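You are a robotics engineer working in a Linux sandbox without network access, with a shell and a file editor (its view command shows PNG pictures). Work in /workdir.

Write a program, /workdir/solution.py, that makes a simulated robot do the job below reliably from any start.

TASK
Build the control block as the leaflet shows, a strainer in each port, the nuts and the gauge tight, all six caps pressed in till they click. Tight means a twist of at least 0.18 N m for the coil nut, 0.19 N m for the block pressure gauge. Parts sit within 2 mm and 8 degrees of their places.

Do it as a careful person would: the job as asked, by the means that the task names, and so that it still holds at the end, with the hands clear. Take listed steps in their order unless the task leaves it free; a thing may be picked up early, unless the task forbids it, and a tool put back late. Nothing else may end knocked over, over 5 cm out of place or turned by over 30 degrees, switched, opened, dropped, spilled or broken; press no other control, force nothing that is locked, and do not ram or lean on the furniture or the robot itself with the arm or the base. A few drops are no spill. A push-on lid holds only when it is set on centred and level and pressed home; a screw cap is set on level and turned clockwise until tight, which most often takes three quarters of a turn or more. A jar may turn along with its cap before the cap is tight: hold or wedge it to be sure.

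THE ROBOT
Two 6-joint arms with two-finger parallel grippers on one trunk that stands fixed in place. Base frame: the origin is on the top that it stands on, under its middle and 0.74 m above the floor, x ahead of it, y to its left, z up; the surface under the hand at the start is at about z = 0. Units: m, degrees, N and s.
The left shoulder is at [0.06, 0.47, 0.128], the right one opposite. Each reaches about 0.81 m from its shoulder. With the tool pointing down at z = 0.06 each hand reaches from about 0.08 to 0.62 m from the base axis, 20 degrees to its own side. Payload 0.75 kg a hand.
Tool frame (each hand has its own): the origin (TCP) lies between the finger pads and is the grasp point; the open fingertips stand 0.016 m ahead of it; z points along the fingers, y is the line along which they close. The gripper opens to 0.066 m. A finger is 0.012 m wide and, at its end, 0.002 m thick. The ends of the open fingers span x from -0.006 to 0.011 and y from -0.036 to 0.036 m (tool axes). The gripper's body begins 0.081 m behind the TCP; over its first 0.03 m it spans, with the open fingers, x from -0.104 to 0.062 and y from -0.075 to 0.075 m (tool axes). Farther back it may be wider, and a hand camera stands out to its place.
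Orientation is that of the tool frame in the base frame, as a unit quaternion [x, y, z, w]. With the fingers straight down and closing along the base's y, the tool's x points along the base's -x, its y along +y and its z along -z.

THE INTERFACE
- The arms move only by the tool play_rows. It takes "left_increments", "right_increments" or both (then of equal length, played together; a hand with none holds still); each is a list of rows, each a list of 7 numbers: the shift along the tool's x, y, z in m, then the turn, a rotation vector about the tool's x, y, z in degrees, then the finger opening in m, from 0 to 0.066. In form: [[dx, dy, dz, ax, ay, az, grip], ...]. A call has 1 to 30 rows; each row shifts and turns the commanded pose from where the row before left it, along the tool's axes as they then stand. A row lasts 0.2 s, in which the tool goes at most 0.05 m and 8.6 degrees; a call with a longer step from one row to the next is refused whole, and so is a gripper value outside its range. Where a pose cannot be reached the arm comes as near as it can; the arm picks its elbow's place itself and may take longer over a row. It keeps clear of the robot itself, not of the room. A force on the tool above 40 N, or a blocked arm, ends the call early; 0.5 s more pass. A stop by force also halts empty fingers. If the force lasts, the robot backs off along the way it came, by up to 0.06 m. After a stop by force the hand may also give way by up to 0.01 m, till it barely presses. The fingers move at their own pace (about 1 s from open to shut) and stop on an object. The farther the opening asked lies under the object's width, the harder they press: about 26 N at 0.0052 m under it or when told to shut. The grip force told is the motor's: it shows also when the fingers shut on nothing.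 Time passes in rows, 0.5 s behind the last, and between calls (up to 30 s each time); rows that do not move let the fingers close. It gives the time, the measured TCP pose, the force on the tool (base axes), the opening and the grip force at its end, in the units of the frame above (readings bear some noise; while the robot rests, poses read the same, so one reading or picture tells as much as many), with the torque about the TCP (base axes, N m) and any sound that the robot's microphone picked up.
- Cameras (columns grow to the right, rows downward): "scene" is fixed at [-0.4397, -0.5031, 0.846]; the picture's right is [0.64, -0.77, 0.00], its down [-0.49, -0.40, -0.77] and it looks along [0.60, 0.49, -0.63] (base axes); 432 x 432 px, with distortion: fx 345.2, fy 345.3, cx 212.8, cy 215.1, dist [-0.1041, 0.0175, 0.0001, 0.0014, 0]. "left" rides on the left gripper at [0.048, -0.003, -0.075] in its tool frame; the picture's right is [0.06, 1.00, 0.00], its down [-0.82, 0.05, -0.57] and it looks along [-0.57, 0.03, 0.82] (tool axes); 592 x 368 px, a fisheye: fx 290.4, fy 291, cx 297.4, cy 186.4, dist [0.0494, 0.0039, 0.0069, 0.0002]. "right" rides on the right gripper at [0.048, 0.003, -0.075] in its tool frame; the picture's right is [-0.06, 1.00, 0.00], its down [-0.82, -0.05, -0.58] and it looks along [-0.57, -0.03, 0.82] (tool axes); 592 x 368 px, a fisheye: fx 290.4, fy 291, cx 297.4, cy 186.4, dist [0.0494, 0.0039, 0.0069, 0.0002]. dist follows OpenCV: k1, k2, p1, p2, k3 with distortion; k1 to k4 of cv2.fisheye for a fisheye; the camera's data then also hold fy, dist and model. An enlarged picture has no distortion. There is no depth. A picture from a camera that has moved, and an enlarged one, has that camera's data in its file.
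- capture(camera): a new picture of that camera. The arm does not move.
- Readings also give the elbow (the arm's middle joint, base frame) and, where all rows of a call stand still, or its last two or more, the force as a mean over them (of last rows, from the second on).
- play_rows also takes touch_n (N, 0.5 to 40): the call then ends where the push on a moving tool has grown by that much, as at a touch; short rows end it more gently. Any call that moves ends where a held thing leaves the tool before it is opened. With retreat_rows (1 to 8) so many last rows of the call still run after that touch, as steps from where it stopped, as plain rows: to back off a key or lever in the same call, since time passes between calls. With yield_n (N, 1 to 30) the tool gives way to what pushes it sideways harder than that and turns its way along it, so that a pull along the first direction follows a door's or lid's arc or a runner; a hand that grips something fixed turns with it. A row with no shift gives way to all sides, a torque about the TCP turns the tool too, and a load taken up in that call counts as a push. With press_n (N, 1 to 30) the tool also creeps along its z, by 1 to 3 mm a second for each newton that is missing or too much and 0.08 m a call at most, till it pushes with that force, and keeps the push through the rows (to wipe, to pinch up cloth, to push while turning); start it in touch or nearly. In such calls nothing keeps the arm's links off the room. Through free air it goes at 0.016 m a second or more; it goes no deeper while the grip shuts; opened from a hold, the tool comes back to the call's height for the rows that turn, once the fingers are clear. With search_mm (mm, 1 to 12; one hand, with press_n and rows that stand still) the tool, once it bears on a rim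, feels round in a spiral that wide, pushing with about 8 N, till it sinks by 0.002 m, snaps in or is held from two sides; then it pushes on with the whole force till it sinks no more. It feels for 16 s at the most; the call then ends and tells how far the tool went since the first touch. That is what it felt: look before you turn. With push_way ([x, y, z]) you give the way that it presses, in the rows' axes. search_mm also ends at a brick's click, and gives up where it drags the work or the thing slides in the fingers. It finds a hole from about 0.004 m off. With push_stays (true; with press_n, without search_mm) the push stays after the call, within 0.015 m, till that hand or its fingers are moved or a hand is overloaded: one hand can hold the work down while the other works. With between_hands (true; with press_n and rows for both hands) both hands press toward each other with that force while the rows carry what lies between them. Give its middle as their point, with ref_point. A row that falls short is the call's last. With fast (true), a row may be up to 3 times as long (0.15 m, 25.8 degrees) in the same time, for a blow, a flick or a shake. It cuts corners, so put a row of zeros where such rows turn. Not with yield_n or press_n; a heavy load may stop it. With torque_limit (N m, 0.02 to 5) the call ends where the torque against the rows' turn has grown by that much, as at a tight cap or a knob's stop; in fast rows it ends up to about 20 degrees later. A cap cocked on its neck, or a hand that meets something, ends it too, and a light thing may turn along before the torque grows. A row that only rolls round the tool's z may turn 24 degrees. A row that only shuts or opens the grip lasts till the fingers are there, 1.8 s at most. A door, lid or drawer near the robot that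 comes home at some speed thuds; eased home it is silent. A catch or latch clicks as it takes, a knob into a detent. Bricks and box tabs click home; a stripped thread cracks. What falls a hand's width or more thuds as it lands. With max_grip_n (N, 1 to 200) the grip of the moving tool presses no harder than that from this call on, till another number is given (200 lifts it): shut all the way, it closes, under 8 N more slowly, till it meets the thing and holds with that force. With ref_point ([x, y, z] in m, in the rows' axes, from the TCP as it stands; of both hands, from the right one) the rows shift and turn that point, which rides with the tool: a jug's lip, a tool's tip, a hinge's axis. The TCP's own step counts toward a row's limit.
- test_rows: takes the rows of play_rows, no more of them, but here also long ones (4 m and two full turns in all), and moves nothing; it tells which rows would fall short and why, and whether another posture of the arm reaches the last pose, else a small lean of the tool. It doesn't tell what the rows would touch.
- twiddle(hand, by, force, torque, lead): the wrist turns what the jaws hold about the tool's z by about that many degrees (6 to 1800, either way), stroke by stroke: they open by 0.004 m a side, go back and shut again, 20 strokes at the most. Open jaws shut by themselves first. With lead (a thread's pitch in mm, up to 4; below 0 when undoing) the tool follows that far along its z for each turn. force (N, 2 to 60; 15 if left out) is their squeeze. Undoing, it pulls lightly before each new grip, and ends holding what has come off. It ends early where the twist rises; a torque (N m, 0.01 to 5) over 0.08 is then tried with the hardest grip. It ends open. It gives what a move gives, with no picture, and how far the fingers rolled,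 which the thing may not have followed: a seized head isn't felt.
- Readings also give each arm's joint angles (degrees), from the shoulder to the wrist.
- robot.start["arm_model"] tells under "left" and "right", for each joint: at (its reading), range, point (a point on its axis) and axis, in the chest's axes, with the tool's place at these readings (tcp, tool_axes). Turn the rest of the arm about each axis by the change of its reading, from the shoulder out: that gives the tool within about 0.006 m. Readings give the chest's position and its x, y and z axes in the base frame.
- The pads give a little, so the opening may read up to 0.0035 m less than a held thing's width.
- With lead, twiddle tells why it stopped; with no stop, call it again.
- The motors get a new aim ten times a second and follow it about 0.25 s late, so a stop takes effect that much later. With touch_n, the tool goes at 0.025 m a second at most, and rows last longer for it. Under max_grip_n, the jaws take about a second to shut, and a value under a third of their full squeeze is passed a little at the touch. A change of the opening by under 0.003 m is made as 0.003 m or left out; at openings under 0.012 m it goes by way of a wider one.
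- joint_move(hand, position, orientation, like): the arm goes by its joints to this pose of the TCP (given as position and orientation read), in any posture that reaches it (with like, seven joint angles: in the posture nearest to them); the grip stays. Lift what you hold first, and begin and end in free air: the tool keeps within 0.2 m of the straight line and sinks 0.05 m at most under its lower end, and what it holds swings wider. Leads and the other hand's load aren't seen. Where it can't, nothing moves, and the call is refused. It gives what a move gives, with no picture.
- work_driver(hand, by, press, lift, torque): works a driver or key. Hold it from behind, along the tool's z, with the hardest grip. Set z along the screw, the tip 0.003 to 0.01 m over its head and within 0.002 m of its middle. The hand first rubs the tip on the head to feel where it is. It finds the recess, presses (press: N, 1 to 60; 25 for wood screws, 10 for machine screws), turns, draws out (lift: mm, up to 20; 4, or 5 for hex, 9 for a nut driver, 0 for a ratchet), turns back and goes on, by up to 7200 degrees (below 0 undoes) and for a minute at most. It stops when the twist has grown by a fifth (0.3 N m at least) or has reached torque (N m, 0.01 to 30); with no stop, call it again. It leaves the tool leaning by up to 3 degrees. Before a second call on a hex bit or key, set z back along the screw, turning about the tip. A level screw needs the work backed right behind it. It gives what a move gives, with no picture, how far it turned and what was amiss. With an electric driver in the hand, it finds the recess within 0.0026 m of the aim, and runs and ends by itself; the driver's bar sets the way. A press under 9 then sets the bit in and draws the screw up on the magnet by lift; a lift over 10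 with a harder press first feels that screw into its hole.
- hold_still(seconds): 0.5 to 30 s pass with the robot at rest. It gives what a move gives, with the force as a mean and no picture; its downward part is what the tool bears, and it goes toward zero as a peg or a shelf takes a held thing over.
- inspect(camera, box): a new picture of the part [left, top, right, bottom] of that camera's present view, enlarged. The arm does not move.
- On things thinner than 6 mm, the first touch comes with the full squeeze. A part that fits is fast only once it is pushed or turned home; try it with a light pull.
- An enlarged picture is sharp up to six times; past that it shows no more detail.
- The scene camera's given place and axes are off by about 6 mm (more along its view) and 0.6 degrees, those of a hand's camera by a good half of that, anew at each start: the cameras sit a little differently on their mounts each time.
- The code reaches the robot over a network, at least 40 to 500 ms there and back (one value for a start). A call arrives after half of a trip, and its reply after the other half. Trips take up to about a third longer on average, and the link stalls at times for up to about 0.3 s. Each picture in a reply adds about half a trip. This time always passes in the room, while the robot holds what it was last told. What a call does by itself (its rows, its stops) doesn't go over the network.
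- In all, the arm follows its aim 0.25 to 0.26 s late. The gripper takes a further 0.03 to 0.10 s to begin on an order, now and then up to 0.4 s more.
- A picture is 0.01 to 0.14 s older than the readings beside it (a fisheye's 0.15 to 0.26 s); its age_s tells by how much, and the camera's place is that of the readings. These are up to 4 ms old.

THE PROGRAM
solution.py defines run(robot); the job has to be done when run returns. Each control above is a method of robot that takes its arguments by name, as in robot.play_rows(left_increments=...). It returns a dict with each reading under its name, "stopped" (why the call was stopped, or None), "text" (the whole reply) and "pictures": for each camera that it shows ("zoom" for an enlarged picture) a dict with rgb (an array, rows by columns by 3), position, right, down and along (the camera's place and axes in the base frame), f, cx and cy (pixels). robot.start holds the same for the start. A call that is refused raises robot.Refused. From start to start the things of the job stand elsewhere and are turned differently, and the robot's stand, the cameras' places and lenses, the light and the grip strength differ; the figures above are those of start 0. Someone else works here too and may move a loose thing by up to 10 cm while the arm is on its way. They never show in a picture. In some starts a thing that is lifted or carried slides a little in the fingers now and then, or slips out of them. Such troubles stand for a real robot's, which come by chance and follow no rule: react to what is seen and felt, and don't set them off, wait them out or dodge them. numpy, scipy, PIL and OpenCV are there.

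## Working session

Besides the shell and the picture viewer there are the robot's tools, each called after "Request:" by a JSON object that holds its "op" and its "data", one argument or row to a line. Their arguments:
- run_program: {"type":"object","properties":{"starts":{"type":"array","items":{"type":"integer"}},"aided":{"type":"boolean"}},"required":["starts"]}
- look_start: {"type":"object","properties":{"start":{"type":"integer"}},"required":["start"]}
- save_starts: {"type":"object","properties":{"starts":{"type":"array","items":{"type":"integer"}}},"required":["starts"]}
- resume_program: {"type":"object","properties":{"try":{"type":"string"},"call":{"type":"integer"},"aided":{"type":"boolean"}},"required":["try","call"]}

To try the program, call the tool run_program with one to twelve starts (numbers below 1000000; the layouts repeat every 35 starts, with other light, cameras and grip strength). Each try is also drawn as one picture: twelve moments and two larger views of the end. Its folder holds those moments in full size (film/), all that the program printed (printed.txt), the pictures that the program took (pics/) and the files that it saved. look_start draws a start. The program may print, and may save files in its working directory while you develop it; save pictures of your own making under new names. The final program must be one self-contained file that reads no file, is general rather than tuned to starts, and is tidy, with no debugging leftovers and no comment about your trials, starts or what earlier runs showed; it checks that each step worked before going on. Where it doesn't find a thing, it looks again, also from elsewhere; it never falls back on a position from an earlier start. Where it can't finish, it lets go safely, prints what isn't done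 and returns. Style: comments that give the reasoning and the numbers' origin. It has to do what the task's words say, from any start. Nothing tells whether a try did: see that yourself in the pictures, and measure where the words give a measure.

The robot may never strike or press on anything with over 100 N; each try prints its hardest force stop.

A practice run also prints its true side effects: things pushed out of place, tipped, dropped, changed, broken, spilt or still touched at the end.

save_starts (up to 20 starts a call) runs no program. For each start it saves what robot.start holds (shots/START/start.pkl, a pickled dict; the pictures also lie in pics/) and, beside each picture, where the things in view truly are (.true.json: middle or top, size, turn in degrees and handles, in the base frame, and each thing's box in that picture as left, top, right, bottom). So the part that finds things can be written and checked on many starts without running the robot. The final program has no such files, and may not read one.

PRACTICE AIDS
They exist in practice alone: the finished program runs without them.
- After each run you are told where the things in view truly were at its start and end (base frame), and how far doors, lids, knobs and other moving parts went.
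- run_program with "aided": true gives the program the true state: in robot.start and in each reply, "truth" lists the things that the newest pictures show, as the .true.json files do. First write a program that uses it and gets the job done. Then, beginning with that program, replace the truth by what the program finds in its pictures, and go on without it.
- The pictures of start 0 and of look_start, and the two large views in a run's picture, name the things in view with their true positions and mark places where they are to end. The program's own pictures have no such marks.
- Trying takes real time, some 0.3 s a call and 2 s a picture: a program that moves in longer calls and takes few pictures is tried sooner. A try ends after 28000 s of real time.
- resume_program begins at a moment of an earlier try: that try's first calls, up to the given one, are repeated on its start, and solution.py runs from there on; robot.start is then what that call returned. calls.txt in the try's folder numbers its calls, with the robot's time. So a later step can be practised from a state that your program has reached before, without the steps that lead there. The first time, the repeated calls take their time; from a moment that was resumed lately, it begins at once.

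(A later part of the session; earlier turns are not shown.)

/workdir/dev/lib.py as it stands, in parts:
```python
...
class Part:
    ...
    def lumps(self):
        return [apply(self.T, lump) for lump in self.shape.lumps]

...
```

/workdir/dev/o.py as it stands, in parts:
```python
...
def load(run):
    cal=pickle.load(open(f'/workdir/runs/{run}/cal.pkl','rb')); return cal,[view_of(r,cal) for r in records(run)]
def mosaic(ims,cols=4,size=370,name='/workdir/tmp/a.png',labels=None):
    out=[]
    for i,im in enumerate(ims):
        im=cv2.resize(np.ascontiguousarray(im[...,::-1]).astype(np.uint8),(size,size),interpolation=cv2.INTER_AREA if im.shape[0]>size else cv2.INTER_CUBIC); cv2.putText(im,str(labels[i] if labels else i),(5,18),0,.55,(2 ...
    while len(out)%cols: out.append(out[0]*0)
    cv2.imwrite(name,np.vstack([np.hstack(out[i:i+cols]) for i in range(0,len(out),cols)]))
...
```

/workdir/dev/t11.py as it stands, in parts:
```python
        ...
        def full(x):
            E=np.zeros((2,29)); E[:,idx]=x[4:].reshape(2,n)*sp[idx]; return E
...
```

View /workdir/start0/pics/000_scene.png

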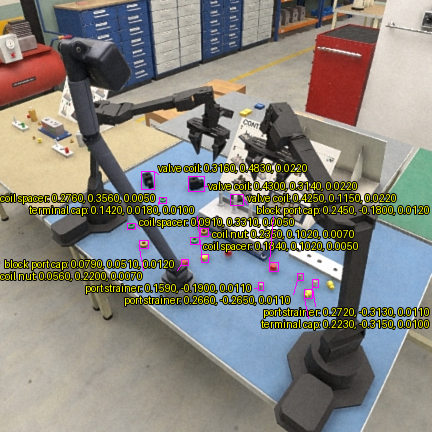

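```bash
cd /workdir && cat dev/x.py; ls runs/016_start2 runs/014_start2; cat runs/016_start2/solution.py 2>/dev/null | head -80; cat solution.py
```

```text
# helpers for experiments only
import sys; sys.path.insert(0,'/workdir/dev')
from lib import *; import lib, pickle, time, json
np.set_printoptions(precision=2,suppress=True,linewidth=200)
class Stub:
    def __init__(s,a): s.hand=a.hand; s.offsets=a.offsets.copy(); s.mount=a.mount.copy(); s.mount_doubt=a.mount_doubt; s.reading=a.reading; s.q=a.q; s.width=a.width
SHOTS=[]
def shot(a,box,tag=''):
    pic=a.robot.inspect(camera=a.hand,box=list(box))['pictures']['zoom']; SHOTS.append((pic,Stub(a),tag)); return View(pic,a)
def save(name='shots.pkl',**k): pickle.dump(dict(shots=SHOTS,**k),open(name,'wb'))
def load(run,name='shots.pkl'):
    d=pickle.load(open(f'/workdir/runs/{run}/{name}','rb')); d['views']=[]
    for pic,st,tag in d['shots']:
        if 'arms' in d: st.offsets,st.mount=d['arms'][st.hand]
        v=View(pic,st); v.tag=tag; v.raw=pic['rgb']; d['views'].append(v)
    return d
def mosaic(ims,cols=4,size=370,name='/workdir/tmp/a.png',labels=None):
    out=[]
    for i,im in enumerate(ims):
        im=cv2.resize(np.ascontiguousarray(im[...,::-1]).astype(np.uint8),(size,size),interpolation=cv2.INTER_AREA if im.shape[0]>size else cv2.INTER_CUBIC); cv2.putText(im,str(labels[i] if labels else i),(5,18),0,.55,(255,0,255),2); out.append(im)
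    while len(out)%cols: out.append(out[0]*0)
    cv2.imwrite(name,np.vstack([np.hstack(out[i:i+cols]) for i in range(0,len(out),cols)]))
def draw(im,uv,c=(255,0,255),k=1):
    for u in np.atleast_2d(uv):
        if np.abs(u).max()<5000: cv2.circle(im,tuple(int(round(x*16)) for x in ((u+.5)*k-.5)),16,c,-1,cv2.LINE_AA,4)
def nominal(h):
    s=-SIDE[h]; j=json.load(open(f'/workdir/shots/2/pics/000_{h}.json')); d=pickle.load(open('/workdir/shots/2/start.pkl','rb'))
    return inv(pose(d[h+'_position'],Rotation.from_quat(d[h+'_orientation']).as_matrix()))@pose(j['position'],np.stack([j['right'],j['down'],j['along']],1))
def from_file(path,h,width=.066,cal=None):
    j=json.load(open(path+'.json')); j['rgb']=cv2.imread(path+'.png')[...,::-1].copy()
    class A: pass
    a=A(); a.hand=h; a.offsets,a.mount=cal or (np.zeros(6),np.eye(4)); a.mount_doubt=.005; a.width=width
    a.reading=pose(j['position'],np.stack([j['right'],j['down'],j['along']],1))@inv(nominal(h)); a.q=inverse(h,a.reading); v=View(j,a); v.raw=j['rgb']; return v
import os,traceback
def aimed(point,yaw,lean,d,ang=18):
    R=downward(yaw*DEG,lean*DEG); return pose(np.array(point)-R@[.048-d*np.sin(ang*DEG),0,-.075+d*np.cos(ang*DEG)],R)
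KEEP=[]
class X:
    def __init__(s,robot):
        s.robot=robot; s.start=int(os.getcwd().split('start')[-1]); s.L,s.R=s.arms=[Arm(robot,h) for h in ('left','right')]; s.cal=cal=Calibration(s.arms)
        for a in s.arms:
            if not KEEP: a.sync()
        s.solids=robot_solids()+[Solid(np.eye(4),(.485,-.3,0),(.6,.3,.3))]; s.extra=[]
        f=f'/workdir/tmp/cal_{s.start}.pkl'
        if os.path.exists(f):
            cal.x,cal.sightings,cal.block,A=pickle.load(open(f,'rb')); s.solids+=block_solids(cal.block)
            for a,(o,m) in zip(s.arms,A): a.offsets,a.mount=o,m; KEEP or s.park(a)
        else:
            s.park(s.R)
            for a in s.arms:
                k=-SIDE[a.hand]
                if cal.block is None:
                    s.go(a,within_reach(a,aimed((.32,.05*k,.056),-60*k,0,.28))); v=shot(a,BLOCK_VIEW,'c'); cal.add(v,search_block(v)); s.solids+=block_solids(cal.block)
                for y,yaw,lean,d in ((.03,-60,0,.27),(.05,0,0,.22),(.06,80,0,.22),(.07,30,25,.22),(.08,-60,-25,.22),(0,-60,25,.25),(.06,-150,20,.23),(.06,-200,0,.21),(.04,-90,0,.19)):
                    try: s.go(a,within_reach(a,aimed(apply(cal.block,(0,y*k,.056)),yaw*k,lean,d)))
                    except Setback as e: continue
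                    v=shot(a,BLOCK_VIEW,'c'); f2=search_block(v) or fit_block(v,inv(v.camera)@cal.block,.005,.02,(14,10,6,3,2)); cal.add(v,f2)
                s.park(a)
            pickle.dump((cal.x,cal.sightings,cal.block,[(a.offsets,a.mount) for a in s.arms]),open(f,'wb'))
            print(cal.x[:4]*1000,[(x[:6]/DEG,x[6:9]*1000) for x in cal.x[4:].reshape(-1,12)]); print(np.sqrt(np.diag(cal.doubt))*1000)
        for a in s.arms: a.mount_doubt=.0015
    def go(s,a,T,grip=None,extra=None):
        r=a.follow(plan_route(a,T,s.solids+(s.extra if extra is None else extra),hand_balls(a.grip if grip is None else grip)),grip)
        if r: print('STOP',r)
    def park(s,a): s.go(a,pose((.3,-.47*SIDE[a.hand],.3),downward(0)))
    def save(s,**k): save(arms={a.hand:(a.offsets,a.mount) for a in s.arms},block=s.cal.block,**k)
def guarded(body):
    def run(robot):
        t0=time.time(); x=X(robot); x.log=[]
        try: body(x)
        except Exception: print(traceback.format_exc()[-700:])
        x.save(log=x.log); print('real %.0f'%(time.time()-t0))
    return run
def rect(v,O,u,w,half,size=400,step=5):
    t=(np.arange(size)+.5-size/2)/size*2*half*MM; P=np.array(O)+t[None,:,None]*u-t[:,None,None]*w
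    uv=v.pixels(apply(inv(v.camera),P.reshape(-1,3))).reshape(size,size,2).astype(np.float32)
    im=cv2.remap(v.raw,uv,None,cv2.INTER_CUBIC); im=(255*(im/255.)**.7).astype(np.uint8); g=im.copy()
    for k in range(-int(half/step),int(half/step)+1):
        p=int(round(size/2+k*step*size/2/half-.5)); c=(255,0,255) if k==0 else (255,255,255) if k%2==0 else (0,0,0)
        cv2.line(g,(p,0),(p,size),c,1); cv2.line(g,(0,p),(size,p),c,1)
    return cv2.addWeighted(im,.7,g,.3,0)
def overlay(v,outline,T,pad=1.25,size=400,crop=True):
    X,uv,n,ch,sg=visible_outline(v,outline,T)
    if len(uv)==0 or not crop: c=np.array([296,296.]); h=296
    else: c=(uv.min(0)+uv.max(0))/2; h=(uv.max(0)-uv.min(0)).max()/2*pad
    k=size/2/h; M=np.array([[k,0,size/2-k*c[0]],[0,k,size/2-k*c[1]]]); im=cv2.warpAffine(v.raw,M,(size,size),flags=cv2.INTER_CUBIC)
    im=(255*(im/255.)**.8).astype(np.uint8)
    for u,cc in zip(uv,ch): draw(im,M@np.r_[u,1],(255,0,255) if cc==COLOUR else (0,255,255) )
    return im
def extra(r):
    keep=[l for l in r['text'].split('\n') if not l.startswith(('left_','right_','chest','time_s','left joints','right joints'))]
    return ' | '.join(keep)[:400]
TIP={'strainer':.014,'port cap':.013,'gauge':.037,'spacer':.002,'coil':.026,'nut':.003,'terminal cap':.013}
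def inhand(a,kind,H,box=CLOSE_VIEW,tag=''):
    v=shot(a,box,'h '+kind+tag); C=inv(v.in_tool)
    f=fit_part(v,kind,lambda x:C@nudge(x)@H,[.002,.001,.002,.015,.04,.02 if kind=='coil' else .02],(24,14,8,4,3)); H2=v.in_tool@f.T; SHOTS[-1]=(*SHOTS[-1][:2],('h',kind,f.T))
    print('  inhand %d %.2f'%(f.count,f.share),f.x*[1e3,1e3,1e3,57,57,57],'w %.1f'%(a.width*1e3)); return H2,v
def xpick(x,a,kind,T,yaw,**grip):
    w=min(OPEN,2*SHAPES[kind].radius+.018)
    G=lambda T:pose(T[:3,3]+EZ*(TIP[kind]+.016),downward(yaw if kind!='coil' else heading(T[:,0])+yaw))
    x.go(a,moved(G(T),EZ*.045),w); v=shot(a,CLOSE_VIEW); C=inv(v.camera)
    f=fit_part(v,kind,lambda x:C@pose(T[:3,3]+x[:3],rz(x[3])@T[:3,:3]),[.005,.005,.0015,.05],(50,30,16,8,4,3)); T=v.camera@f.T; SHOTS[-1]=(*SHOTS[-1][:2],('t',kind,f.T))
    print(kind,'seen %d %.2f'%(f.count,f.share),f.x*[1e3,1e3,1e3,57]); n=x.robot_calls()
    a.glide(moved(G(T),EZ*.018)); m=a.settle(moved(G(T),EZ*.018),.001,.003); a.glide(moved(G(T),EZ*.001)); m1=(G(T)-a.tool)[:3,3]; m2=a.settle(G(T),.001,.0012); print('  down',m*1e3,m1*1e3,m2*1e3,'calls',x.robot_calls()-n)
    H=inv(a.tool)@T; a.play([a.aim],0,**grip); print('  shut w %.1f F %.1f'%(a.width*1e3,a.reply[a.hand+'_gripper_force']),extra(a.reply)); a.glide(moved(a.tool,EZ*.04))
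    return inhand(a,kind,H)[0]
def xhover(x,a,kind,H,S,yaw,gap=.005):
    """S: part pose at the mouth"""
    def tool(H):
        if kind=='coil': return S@inv(H)
        R=downward(yaw); R=swing(R@H[:3,2],EZ)@R; return pose(S[:3,3]-R@H[:3,3],R)
    x.go(a,moved(tool(H),EZ*.03),extra=[]); H,v=inhand(a,kind,H,BLOCK_VIEW if 0 else CLOSE_VIEW)
    n=x.robot_calls(); T=moved(tool(H),EZ*gap); a.glide(T); m0=apply(T,H[:3,3])-apply(a.tool,H[:3,3]); m=a.settle(T,.0005,.002,H[:3,3]); print('  hover',m0*1e3,m*1e3,'tilt %.1f'%(angle_between((a.tool@H)[:3,2],EZ)/DEG),'calls',x.robot_calls()-n)
    return H
def where(a,H,S,tag):
    P=a.tool@H; print('  %s at'%tag,(P[:3,3]-S[:3,3])*1e3,'tilt %.1f t %.1f'%(angle_between(P[:3,2],EZ)/DEG,a.reply['time_s']),'F',a.force.round(0),'w %.1f'%(a.width*1e3),extra(a.reply))
def xleave(x,a,kind,up=.04):
    a.play([a.aim],min(OPEN,2*SHAPES[kind].radius+.008)); a.glide(moved(a.tool,EZ*up)); a.sync(); shot(a,CLOSE_VIEW,'left '+kind)
X.robot_calls=lambda s:len(open('calls.txt').readlines()) if os.path.exists('calls.txt') else COUNT[0]
COUNT=[0]
_read=Arm.read
def _r(self,reply): COUNT[0]+=1; _read(self,reply)
Arm.read=_r
def show(run,sel=None,cols=5,size=320):
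    d=load(run); ims=[]; lab=[]
    for i,v in enumerate(d['views']):
        if v.tag=='c' or (sel is not None and i not in sel): continue
        if isinstance(v.tag,tuple): ims.append(overlay(v,SHAPES[v.tag[1]].outline,v.tag[2],1.6)); lab.append('%d %s %s'%(i,*v.tag[:2]))
        else: ims.append(v.raw); lab.append('%d %s'%(i,v.tag))
    mosaic(ims,cols,size,labels=lab)
def free_yaw(x,a,p,w,extra=[],pref=None):
    best=[]
    for yaw in np.arange(-180,180,15)*DEG:
        T=pose(p,downward(yaw))
        if a.reaches(T):
            q=inverse(a.hand,T); c=clearance(arm_balls(a.hand,q,hand_balls(w)),x.solids+extra,False); best.append((min(c,.012)-abs(q[5])*.001,yaw,c))
    b=max(best); print('  yaw %.0f clear %.1f'%(b[1]/DEG,b[2]*1e3)); return b[1]
runs/014_start2:
calls.txt
film
film.png
pics
printed.txt
shots.pkl
solution.py

runs/016_start2:
calls.txt
film
film.png
pics
printed.txt
shots.pkl
solution.py
import sys; sys.path.insert(0,'/workdir/dev')
from x import *
KEEP.append(1)
@guarded
def run(x):
    L,R=x.arms; B=x.cal.block; a=L; S=B@pose((*STEMS[0][:2],STEM_TOP)); a.grip=0; a.sync()
    def st(tag): print(tag,'%.0f/%.0f'%(a.q[5]/DEG,inverse(a.hand,a.aim)[5]/DEG),((a.tool[:3,3]-S[:3,3]-EZ*.019)*1e3).round(1),'Tz %.2f w %.1f'%(a.torque[2],a.width*1e3),extra(a.reply)[:130])
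    def roll(by,step,**k):
        n=int(np.ceil(abs(by)/step)); rows=[[0,0,0,0,0,by/n,a.grip]]*n
        a.read(x.robot.play_rows(left_increments=rows,**k)); a.aim=a.reading if a.reply['stopped'] else a.aim@pose(R=rz(by*DEG)); return a.reply['stopped']
    for stroke in range(3):
        stop=roll(165-a.q[5]/DEG,15,torque_limit=.1); st('turn')
        if stop: break
        a.play([a.aim],.036); roll(-165-a.q[5]/DEG,22); st('back'); a.play([a.aim],0)
    a.sync(); a.play([a.aim],.036); roll(-100-a.q[5]/DEG,22); a.play([a.aim],0); st('regrip')
    out=[]
    for i in range(22):
        roll(2 if i<12 else 5,5); out.append('%.1f:%.2f%s'%(a.q[5]/DEG,a.torque[2],extra(a.reply)[:40]))
    print(' '.join(out)); st('end')
    xleave(x,a,'nut')
import sys; sys.path.insert(0,'/workdir/dev')
from lib import *
from h import *
hook(globals())
def run(robot):
    t0=time.time(); c0=time.process_time(); b=Bench(Proxy(robot))
    try:
        views=b.calibrate(); cal=b.calibration
        print('block',cal.x[:4]*1000,len(cal.sightings),len(views),'t',STATE['time'])
        pickle.dump(dict(block=b.block,arms={a.hand:(a.offsets,a.mount) for a in b.arms},x=cal.x,sightings=cal.sightings),open('cal.pkl','wb'))
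        cells=b.cells(); todo=np.ones(len(cells),bool)
        for v in views: todo&=~b.in_sight(v,v.camera,cells)
        vp=b.viewpoints(cells); n=0; out=[len(vp),len(cells),todo.sum()]
        while True:
            def gain(o):
                a,T,s=o; return (s&todo).sum()/(1+(a not in b.out)*2+np.abs(inverse(a.hand,T)-a.q).max()/2)
            o=max(vp,key=gain); vp=[p for p in vp if p is not o]
            if (o[2]&todo).sum()<2: break
            try: b.go(o[0],o[1])
            except Setback as e: out.append(str(e)[:40]); continue
            v=o[0].look(); todo&=~b.in_sight(v,v.camera,cells); out.append(todo.sum())
        print(*out)
    except Exception: print(traceback.format_exc()[-700:])
    print('sim %.0f real %.0f cpu %.0f'%(STATE['time'],time.time()-t0,time.process_time()-c0))
```

```bash
cd /workdir && cat > dev/t13.py <<'E'
from o import *
import matplotlib
E
python3 -c "import matplotlib" ; cat > dev/t13.py <<'E'
from o import *
ims=[]
S=[0,1,3,4,5,8,10,11,14,15,16,18]
def plan_view(b,size=460):
    im=np.full((size,size,3),230,np.uint8); k=size/1.1
    P=lambda X:np.c_[size/2-X[:,1]*k,size*.75-X[:,0]*k].astype(np.int32)
    for s in b.fixtures:
        c=s.corners.copy(); cv2.polylines(im,[cv2.convexHull(P(c))],True,(90,90,90),1)
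    col={'strainer':(150,150,0),'port cap':(255,0,0),'gauge':(0,0,255),'spacer':(0,160,0),'coil':(0,0,0),'nut':(200,120,0),'terminal cap':(255,220,0)}
    for p in b.loose:
        for l in p.lumps(): cv2.fillConvexPoly(im,cv2.convexHull(P(l)),col[p.shape.name])
    return im
if __name__=='__main__':
    for s in S:
        b=pickle.load(open(f'/workdir/tmp/bench{s}.pkl','rb')); ims.append(plan_view(b))
    mosaic(ims,4,460,labels=S)
E
cd dev && python3 t13.py
```

```text
Traceback (most recent call last):
  File "<string>", line 1, in <module>
    import matplotlib
ModuleNotFoundError: No module named 'matplotlib'
```

View /workdir/tmp/a.png

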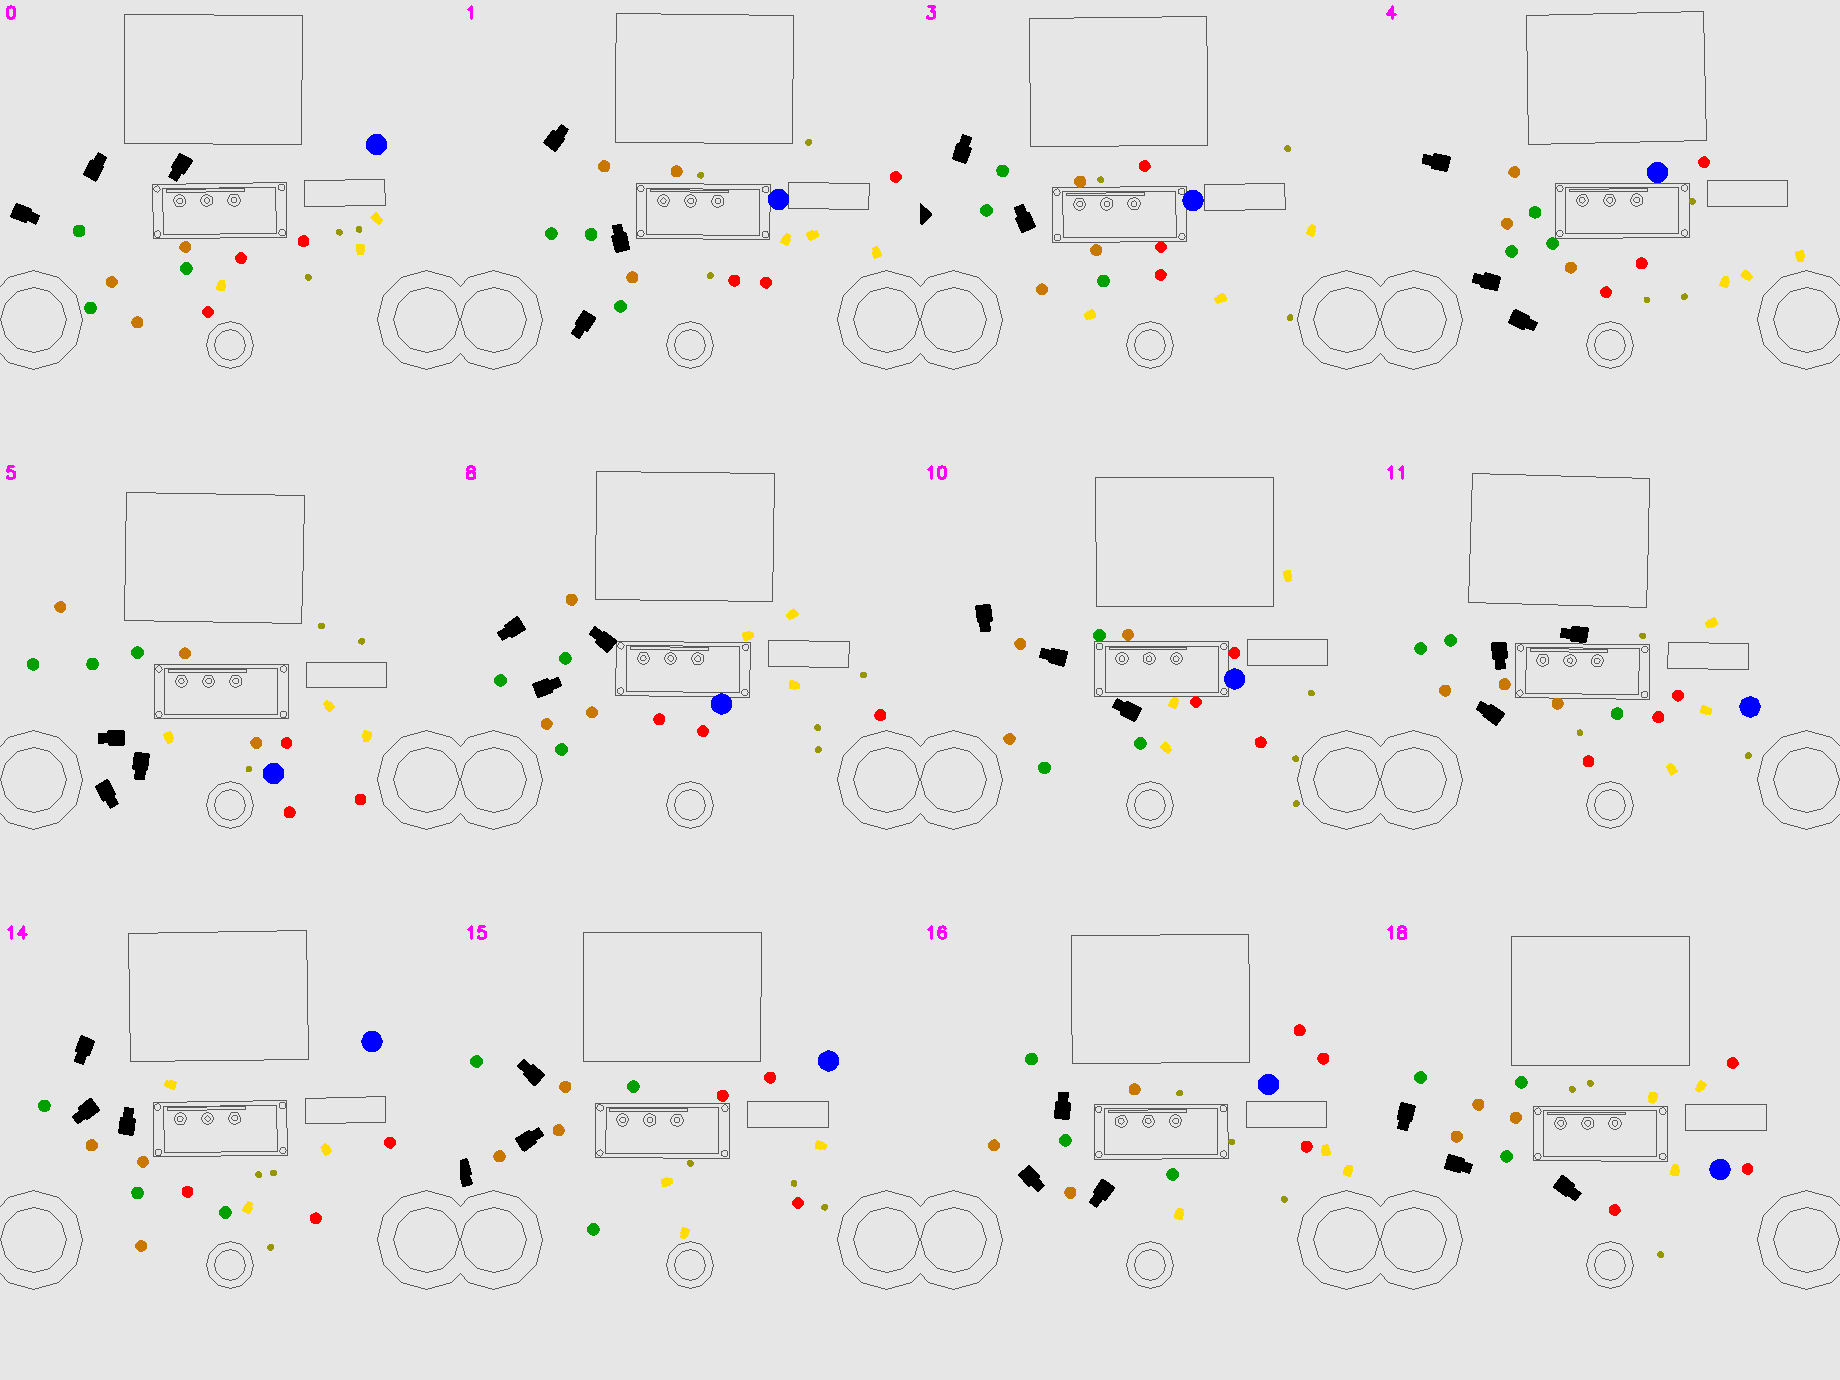

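```bash
cd /workdir && cat runs/015_start2/solution.py; cut -c1-260 runs/015_start2/printed.txt | head -40; cut -c1-700 runs/016_start2/printed.txt | head -20; cut -c1-420 runs/013_start2/printed.txt | head -40; cut -c1-420 runs/014_start2/printed.txt | head -30
```

```text
import sys; sys.path.insert(0,'/workdir/dev')
from x import *
KEEP.append(1)
@guarded
def run(x):
    L,R=x.arms; B=x.cal.block; a=L; S=B@pose((*STEMS[0][:2],STEM_TOP)); a.grip=0
    H=pose((0,0,.019),downward(0)); H,_=inhand(a,'nut',H); where(a,H,S,'start'); a.sync(); where(a,H,S,'sync')
    z=a.tool[2,3]; lead=.0015
    def at(z,roll):
        q=inverse(a.hand,pose((*S[:2,3],z),downward(-50*DEG))); q[5]=roll; return q-a.offsets*[1,1,1,1,1,0]
    def st(tag): print(tag,'roll %.0f/%.0f'%(a.q[5]/DEG,inverse(a.hand,a.aim)[5]/DEG),((a.tool[:3,3]-S[:3,3]-EZ*.019)*1e3).round(1),'tilt %.1f'%(angle_between(a.tool[:3,2],-EZ)/DEG),'F',a.force.round(0),'Tz %.2f w %.1f t %.0f'%(a.torque[2],a.width*1e3,a.reply['time_s']),extra(a.reply)[:110])
    def roll(to,z0,z1,step,way,**k):
        r0=inverse(a.hand,a.aim)[5]; n=int(np.ceil(abs(to-r0)/step)); return a.play([forward(a.hand,a.lagged(at(z0+(z1-z0)*i/n,r0+(to-r0)*i/n),way)) for i in range(1,n+1)],**k)
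    for stroke in range(6):
        stop=None
        while a.q[5]<150*DEG and not stop:
            d=min(110*DEG,165*DEG-a.q[5]); z1=z-lead*d/2/np.pi
            stop=roll(a.q[5]+d,z-.001,z1-.001,8*DEG,np.array([0,1,0,0,0,0]),torque_limit=.25); z=z1; st('turn')
        if stop:
            for lim in (.1,.2):
                stop=roll(a.q[5]+20*DEG,z,z,2*DEG,0,torque_limit=lim); st('again')
        a.play([a.aim],.036); shot(a,CLOSE_VIEW,'open'); st('open')
        if stop: break
        roll(-165*DEG,z,z,8*DEG,0); m=a.settle(forward(a.hand,at(z,-165*DEG)+a.offsets),.0007,.001); st('back'); a.play([a.aim],0); st('shut')
    xleave(x,a,'nut')
  inhand 71 0.81 [ 1.03  0.07  0.55  0.25  1.56 -0.01] w 25.5
  start at [ 0.17  0.46 -3.58] tilt 0.6 t 180.0 F [17. -7.  8.] w 25.5 2.39 times; it has an f, cx and cy of its own
  sync at [ 0.16  0.26 -3.48] tilt 0.6 t 181.3 F [ 2. -1. -2.] w 25.5 
turn roll 107/107 [ 0.5 -0.6 -3.3] tilt 0.3 F [ 0. -0.  6.] Tz 0.18 w 25.5 t 186 
turn roll 164/165 [ 0.5 -0.2 -3.5] tilt 0.1 F [ 2. -2.  6.] Tz 0.16 w 25.5 t 189 
open roll 165/165 [ 0.7 -0.2 -4.4] tilt 0.1 F [ 0. -1.  4.] Tz 0.13 w 36.4 t 190 
back roll -165/-165 [-0.3  0.5 -4.4] tilt 0.3 F [-3.  4. -4.] Tz -0.11 w 36.4 t 201 
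shut roll -165/-165 [ 0.5  0.6 -4.3] tilt 0.2 F [-1.  1. -1.] Tz -0.15 w 25.9 t 202 
turn roll -56/-55 [ 2.1 -0.1 -4.6] tilt 0.2 F [1. 0. 4.] Tz 0.16 w 25.9 t 207 
turn roll 54/54 [ 0.9 -1.2 -4.8] tilt 0.1 F [-1.  1.  2.] Tz 0.13 w 25.9 t 211 
turn roll 163/164 [ 0.1  0.  -5.4] tilt 0.5 F [ 3. -2.  7.] Tz 0.15 w 25.9 t 214 
open roll 163/164 [ 0.7 -0.1 -5.2] tilt 0.3 F [ 1. -2.  4.] Tz 0.11 w 36.0 t 216 
back roll -164/-165 [-0.2 -0.1 -5.2] tilt 0.2 F [ 4. -4. -0.] Tz -0.13 w 36.0 t 226 
shut roll -165/-165 [ 0.5  0.3 -5. ] tilt 0.3 F [ 2. -2. -0.] Tz -0.08 w 25.5 t 227 
turn roll -56/-55 [ 1.8  0.  -5.3] tilt 0.1 F [ 3. -4.  4.] Tz 0.17 w 25.5 t 231 
turn roll 54/54 [ 0.9 -1.  -5.9] tilt 0.1 F [ 3. -2.  3.] Tz 0.12 w 25.5 t 235 
turn roll 163/164 [ 0.3  0.  -5.9] tilt 0.5 F [ 2. -3.  4.] Tz 0.19 w 25.5 t 238 
open roll 163/164 [ 0.6  0.  -6. ] tilt 0.3 F [ 0. -1.  3.] Tz 0.13 w 35.3 t 239 
back roll -164/-165 [-0.2  0.3 -6. ] tilt 0.5 F [ 6. -5.  0.] Tz -0.14 w 35.3 t 249 
shut roll -165/-165 [ 0.4  0.8 -5.9] tilt 0.4 F [ 2. -2. -0.] Tz -0.12 w 25.5 t 250 
turn roll -56/-55 [ 2.2 -0.1 -6.3] tilt 0.1 F [ 4. -2.  2.] Tz 0.17 w 25.5 t 254 
turn roll 53/54 [ 0.8 -1.5 -6.5] tilt 0.1 F [ 2. -3.  2.] Tz 0.15 w 25.5 t 258 
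turn roll 163/163 [-0.   0.3 -6.8] tilt 0.6 F [ 2. -2.  5.] Tz 0.12 w 25.5 t 261 
open roll 163/163 [ 0.3  0.2 -6.9] tilt 0.4 F [ 0. -1.  2.] Tz 0.10 w 35.3 t 262 
back roll -165/-165 [-0.  -0.1 -8.3] tilt 0.6 F [ 1. -0.  4.] Tz -0.08 w 35.3 t 279 
shut roll -165/-165 [ 0.5  0.6 -8.6] tilt 0.6 F [ 2. -1.  4.] Tz -0.08 w 25.5 t 280 
turn roll -55/-55 [ 2.1 -0.2 -8.9] tilt 0.3 F [-0.  0. -3.] Tz 0.15 w 25.5 t 285 
turn roll 54/55 [ 1.1 -1.  -9. ] tilt 0.2 F [-1.  0. -2.] Tz 0.11 w 25.5 t 288 
turn roll 164/164 [ 0.4  0.1 -9.2] tilt 0.5 F [ 3. -4.  2.] Tz 0.15 w 25.5 t 292 
open roll 164/164 [-0.5  1.  -9.4] tilt 0.8 F [ 1. -1.  1.] Tz 0.02 w 35.7 t 293 
back roll -165/-165 [ 1.4  1.1 -9.8] tilt 0.7 F [ 7. -9.  0.] Tz 0.11 w 35.7 t 312 
shut roll -165/-165 [  0.3   0.7 -10.1] tilt 0.8 F [ 5. -7. -0.] Tz 0.09 w 25.5 t 313 
turn roll -56/-55 [  2.1   0.  -10.2] tilt 0.3 F [ 1. -2.  0.] Tz 0.19 w 25.5 t 316 
turn roll 53/54 [  0.8  -1.4 -10.4] tilt 0.2 F [ 0. -0.  0.] Tz 0.12 w 25.5 t 320 
turn roll 163/163 [  0.1   0.2 -10.9] tilt 0.7 F [ 3. -3.  3.] Tz 0.15 w 25.5 t 323 
open roll 163/163 [ -0.6   1.1 -11. ] tilt 1.0 F [ 0. -1.  1.] Tz 0.12 w 35.7 t 324 
back roll -165/-165 [  0.2  -0.7 -10.9] tilt 0.9 F [-8.  8. -1.] Tz -0.09 w 35.7 t 336 
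shut roll -165/-165 [  1.   -0.5 -10.6] tilt 0.8 F [-6.  7. -1.] Tz 0.05 w 25.5 t 337 
real 157
turn 164/165 [  1.2  -0.3 -11.4] Tz 0.32 w 25.5 
back -164/-165 [  0.9  -0.6 -11.7] Tz -0.07 w 35.3 
turn -157/-157 [  1.2  -1.  -11.8] Tz -0.48 w 25.5 stopped in row 3 (left hand): the torque grew by the amount asked; the commanded pose is now the measured one
regrip -100/-100 [  0.9  -0.9 -11.9] Tz 0.02 w 25.5 
-98.7:0.44 -96.6:0.34 -94.9:0.34 -92.3:0.29 -90.6:0.38 -89.0:0.40 -86.9:0.47 -85.1:0.50 -83.1:0.51 -81.1:0.50 -78.9:0.41 -76.3:0.17 -71.5:0.29 -66.9:0.44 -61.5:0.33 -56.4:0.34 -51.4:0.27 -46.9:0.51 -41.4:0.27 -36.4:0.43 -31.4:0.26 -26.6:0.39
end -27/-26 [-12.3   3.9 -12.1] Tz 0.39 w 17.8 
real 68
strainer seen 128 0.88 [-1.64 -0.07  0.03 -0.  ]
  down [0.12 0.27 1.24] [-0.21  0.03 -1.04] [-0.21  0.03 -1.04] calls 3
  shut w 12.3 F 32.4 
  inhand 54 0.73 [ 0.74 -0.17 -0.94 -0.01 -1.08  0.  ] w 12.3
  inhand 49 0.68 [ 0.08 -0.19 -0.29 -0.11  0.05 -0.01] w 12.3
  hover [0.15 0.28 0.39] [0.15 0.28 0.39] tilt 0.1 calls 1
  search at [ -0.3    1.26 -13.44] tilt 0.2 t 29.5 F [ 0. -0.  9.] w 12.3 the left tool went since the first touch: [-0.0009, 0.0016, -0.0154] | stopped in row 2 (left hand): it sank and bears again, or is held from two sides; the commanded pose is now the measured one
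  inhand 38 0.54 [-0.33  0.02 -0.23  0.1   0.35  0.  ] w 12.3
spacer seen 122 0.95 [-0.81 -0.6  -1.05  0.  ]
  down [ 0.74 -0.13  1.68] [ 0.74  1.01 -1.99] [-0.07 -0.38  0.54] calls 6
  shut w 26.6 F 32.5 
  inhand 70 0.82 [-0.43 -0.2  -1.19 -0.04 -0.22 -0.  ] w 26.6
  inhand 80 0.93 [-0.18  0.95  0.45 -0.07  0.15 -0.02] w 26.6
  hover [ 0.41 -0.58  0.22] [-0.22 -0.42  0.83] tilt 0.2 calls 4
  search at [  0.92   0.99 -62.76] tilt 2.1 t 78.9 F [ 1. -1.  8.] w 26.6 the left tool went since the first touch: [0.0, 0.0002, 0.0]
  inhand 48 0.56 [-0.03 -0.08 -0.76 -0.    0.96  0.  ] w 26.6
coil seen 157 0.87 [ 0.16 -2.56  0.52  0.18]
  down [ 0.53 -0.51  1.15] [ 0.39 -0.18 -1.02] [ 0.39 -0.18 -1.02] calls 2
  shut w 35.7 F 33.4 
  inhand 149 0.93 [-0.1  -0.42 -0.8  -0.21 -0.29  0.4 ] w 35.7
  inhand 142 0.89 [ 0.35  0.97  0.38 -0.06 -0.07 -0.13] w 35.7
  hover [ 0.42 -0.81  1.59] [0.14 0.03 0.17] tilt 0.2 calls 9
  search at [  0.43   0.64 -53.65] tilt 0.3 t 123.2 F [ 2. -1.  6.] w 35.7 the left tool went since the first touch: [-0.0028, 0.0023, -0.0541] | stopped in row 2 (left hand): it sank and bears again, or is held from two sides; the commanded pose is now the measured one
  inhand 118 0.74 [-0.31 -0.41 -0.18  0.05 -0.14 -0.02] w 35.7
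nut seen 111 0.83 [-1.75  1.15  0.98 -0.  ]
  down [-0.62 -0.34 -0.22] [ 3.71 -1.01 -6.05] [ 4.98 -0.34 -4.97] calls 10
  shut w 0.0 F 25.6 stops so far: 5, the hardest at 51 N
  inhand 3 0.27 [-0.41 -0.55 -0.12  0.13 -0.12  0.07] w 0.0
  inhand 0 0.00 [0. 0. 0. 0. 0. 0.] w 0.0
  hover [-4.46  6.75  4.32] [0.05 0.02 0.51] tilt 0.1 calls 8
  search at [ -7.79   8.4  -16.81] tilt 1.0 t 173.0 F [ 0.  1. 10.] w 0.0 the left tool went since the first touch: [-0.0075, 0.0082, -0.01] | stops so far: 5, the hardest at 51 N | stopped in row 2 (left hand): it sank and bears again, or is held from two sides; the commanded pose is now the measured one
  inhand 0 0.00 [0. 0. 0. 0. 0. 0.] w 0.0
  twiddle at [ -7.79   8.4  -16.61] tilt 1.0 t 175.5 F [-4.  5. -2.] w 0.0 stops so far: 5, the hardest at 51 N | fingers rolled: 0.0 | strokes: 0 | stopped: the jaws are shut, and hold nothing
  twiddle at [ -7.58   8.35 -16.52] tilt 0.9 t 178.0 F [-4.  4. -1.] w 0.0 stops so far: 5, the hardest at 51 N | fingers rolled: 0.0 | strokes: 0 | stopped: the jaws are shut, and hold nothing
real 203
  yaw -75 clear 11.2
nut seen 117 0.87 [ 0.9  -1.43  1.5  -0.  ]
  down [-0.11 -0.56  0.67] [ 0.4   0.17 -1.16] [ 0.4   0.17 -1.16] calls 5
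  shut w 25.5 F 32.8 
  inhand 70 0.80 [ 0.13 -0.81  0.26 -0.07 -0.19 -0.  ] w 25.5
  inhand 68 0.79 [ 0.76  0.   -0.25 -0.12  0.07  0.  ] w 25.5
  hover [-0.94 -1.18  2.56] [ 0.39 -0.26  1.34] tilt 0.0 calls 8
  search at [ 0.14 -0.02 -3.81] tilt 1.5 t 179.8 F [-0.  1. 11.] w 25.5 the left tool went since the first touch: [0.0, 0.0, -0.0006]
  inhand 72 0.83 [-0.36  0.29 -0.55 -0.02  1.05  0.  ] w 25.5
  twiddle at [  3.95  -6.47 -13.55] tilt 0.6 t 239.6 F [ 1. -1. -3.] w 31.8 fingers rolled: 151.0 | strokes: 3 | stopped: the grip shut on nothing
  twiddle at [  6.73  -7.8  -13.42] tilt 0.6 t 242.0 F [ 4. -4. -4.] w 29.0 fingers rolled: 0.0 | strokes: 0 | stopped: the jaws are shut, and hold nothing
  twiddle at [ 10.41  -6.53 -13.35] tilt 2.1 t 305.5 F [ 1. -0.  2.] w 66.1 fingers rolled: 2.0 | strokes: 2
  yaw 75 clear 29.9
port cap seen 118 0.90 [-0.37 -0.01 -0.74  0.  ]
  down [-0.05  0.1   0.01] [-0.45 -0.84 -1.71] [-0.34 -0.64  0.86] calls 3
  shut w 18.5 F 33.2 
  inhand 46 0.71 [-0.38  0.15 -1.32 -0.12 -0.24  0.  ] w 18.5
  inhand 48 0.76 [-0.45  0.33  0.18 -0.06  0.2   0.  ] w 18.5
  hover [0.89 1.48 3.32] [-0.33 -0.37 -0.07] tilt 0.0 calls 3
  search at [ 0.08  0.51 -7.27] tilt 3.3 t 349.3 F [ 1.  3. 10.] w 18.5 the right tool went since the first touch: [-0.0021, -0.0043, -0.0074] | heard: snap | stopped in row 2 (right hand): it sank and bears again, or is held from two sides; the commanded pose is now the measured one
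  inhand 48 0.74 [-0.26 -0.3  -0.03 -0.01  0.96  0.  ] w 18.5
  press at [ 0.21  0.88 -7.39] tilt 4.1 t 352.8 F [-1. -1. 16.] w 18.5 
  press at [ 0.28  1.05 -7.4 ] tilt 4.7 t 355.8 F [-3. -6. 30.] w 18.5 
  inhand 49 0.74 [-1.23 -0.18  0.5   0.11  4.14 -0.01] w 18.5
gauge seen 96 0.83 [ 0.39  0.04 -0.54 -0.  ]
  down [-0.15  0.55  0.09] [-0.47 -2.02 -2.02] [ 0.53 -0.21 -0.44] calls 4
  shut w 47.3 F 32.5 
  inhand 72 0.86 [-1.1   1.6  -1.51  0.85 -0.8   0.  ] w 47.3
  inhand 45 0.52 [ 0.32 -0.38  0.09  0.33 -0.34  0.02] w 47.3
  hover [0.78 1.66 3.98] [-0.63 -1.7  -1.96] tilt 0.1 calls 9
```

```bash
cd /workdir && ls runs/013_start2/pics | tail -42 | grep png | tr '\n' ' '; ls runs/014_start2/pics | grep png | tr '\n' ' '; python3 - <<'E'
import sys; sys.path.insert(0,'dev')
from o import *
fs=sorted(glob.glob('runs/013_start2/pics/*zoom*.png'))[-12:]+sorted(glob.glob('runs/014_start2/pics/*zoom*.png'))[-8:]
mosaic([cv2.imread(f)[...,::-1] for f in fs],5,300)
E
```

```text
015_zoom.png 017_zoom.png 021_zoom.png 025_zoom.png 028_zoom.png 039_zoom.png 041_zoom.png 049_zoom.png 054_zoom.png 056_zoom.png 063_zoom.png 065_zoom.png 079_zoom.png 083_zoom.png 086_zoom.png 101_zoom.png 103_zoom.png 115_zoom.png 117_zoom.png 119_zoom.png 124_zoom.png 084_zoom.png 092_zoom.png 101_zoom.png 103_zoom.png 115_zoom.png 118_zoom.png 120_zoom.png 123_zoom.png 127_zoom.png 132_zoom.png 138_zoom.png 140_zoom.png 146_zoom.png 149_zoom.png 153_zoom.png 155_zoom.png 163_zoom.png 165_zoom.png 177_zoom.png 180_zoom.png 183_zoom.png 186_zoom.png 190_zoom.png 
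```

```bash
cd /workdir && python3 - <<'E'
import sys; sys.path.insert(0,'dev')
from o import *
fs=['runs/013_start2/pics/%03d_zoom.png'%i for i in (21,25,28,49,54,56,83,86)]+['runs/014_start2/pics/%03d_zoom.png'%i for i in (153,155,163,165,177,180,190)]
mosaic([cv2.imread(f)[...,::-1] for f in fs],5,300)
E
tail -3 runs/014_start2/printed.txt | cut -c1-600; tail -8 runs/014_start2/calls.txt | cut -c1-200
```

```text
  twiddle at [ -2.62  -1.28 -22.68] tilt 5.3 t 522.1 F [3. 3. 4.] w 47.6 fingers rolled: 3.0 | strokes: 3 | stopped: the arm has no room for the strokes
  twiddle at [ -3.24   0.29 -31.61] tilt 6.4 t 576.7 F [1. 1. 2.] w 44.8 fingers rolled: 3.0 | strokes: 3 | stopped: the arm has no room for the strokes
real 416
154 522.3 s inspect
155 576.7 s twiddle
156 576.9 s inspect
157 578.1 s play_rows
158 580.6 s play_rows
159 581.5 s joint_move
160 581.7 s inspect
161 587.2 s play_rows
```

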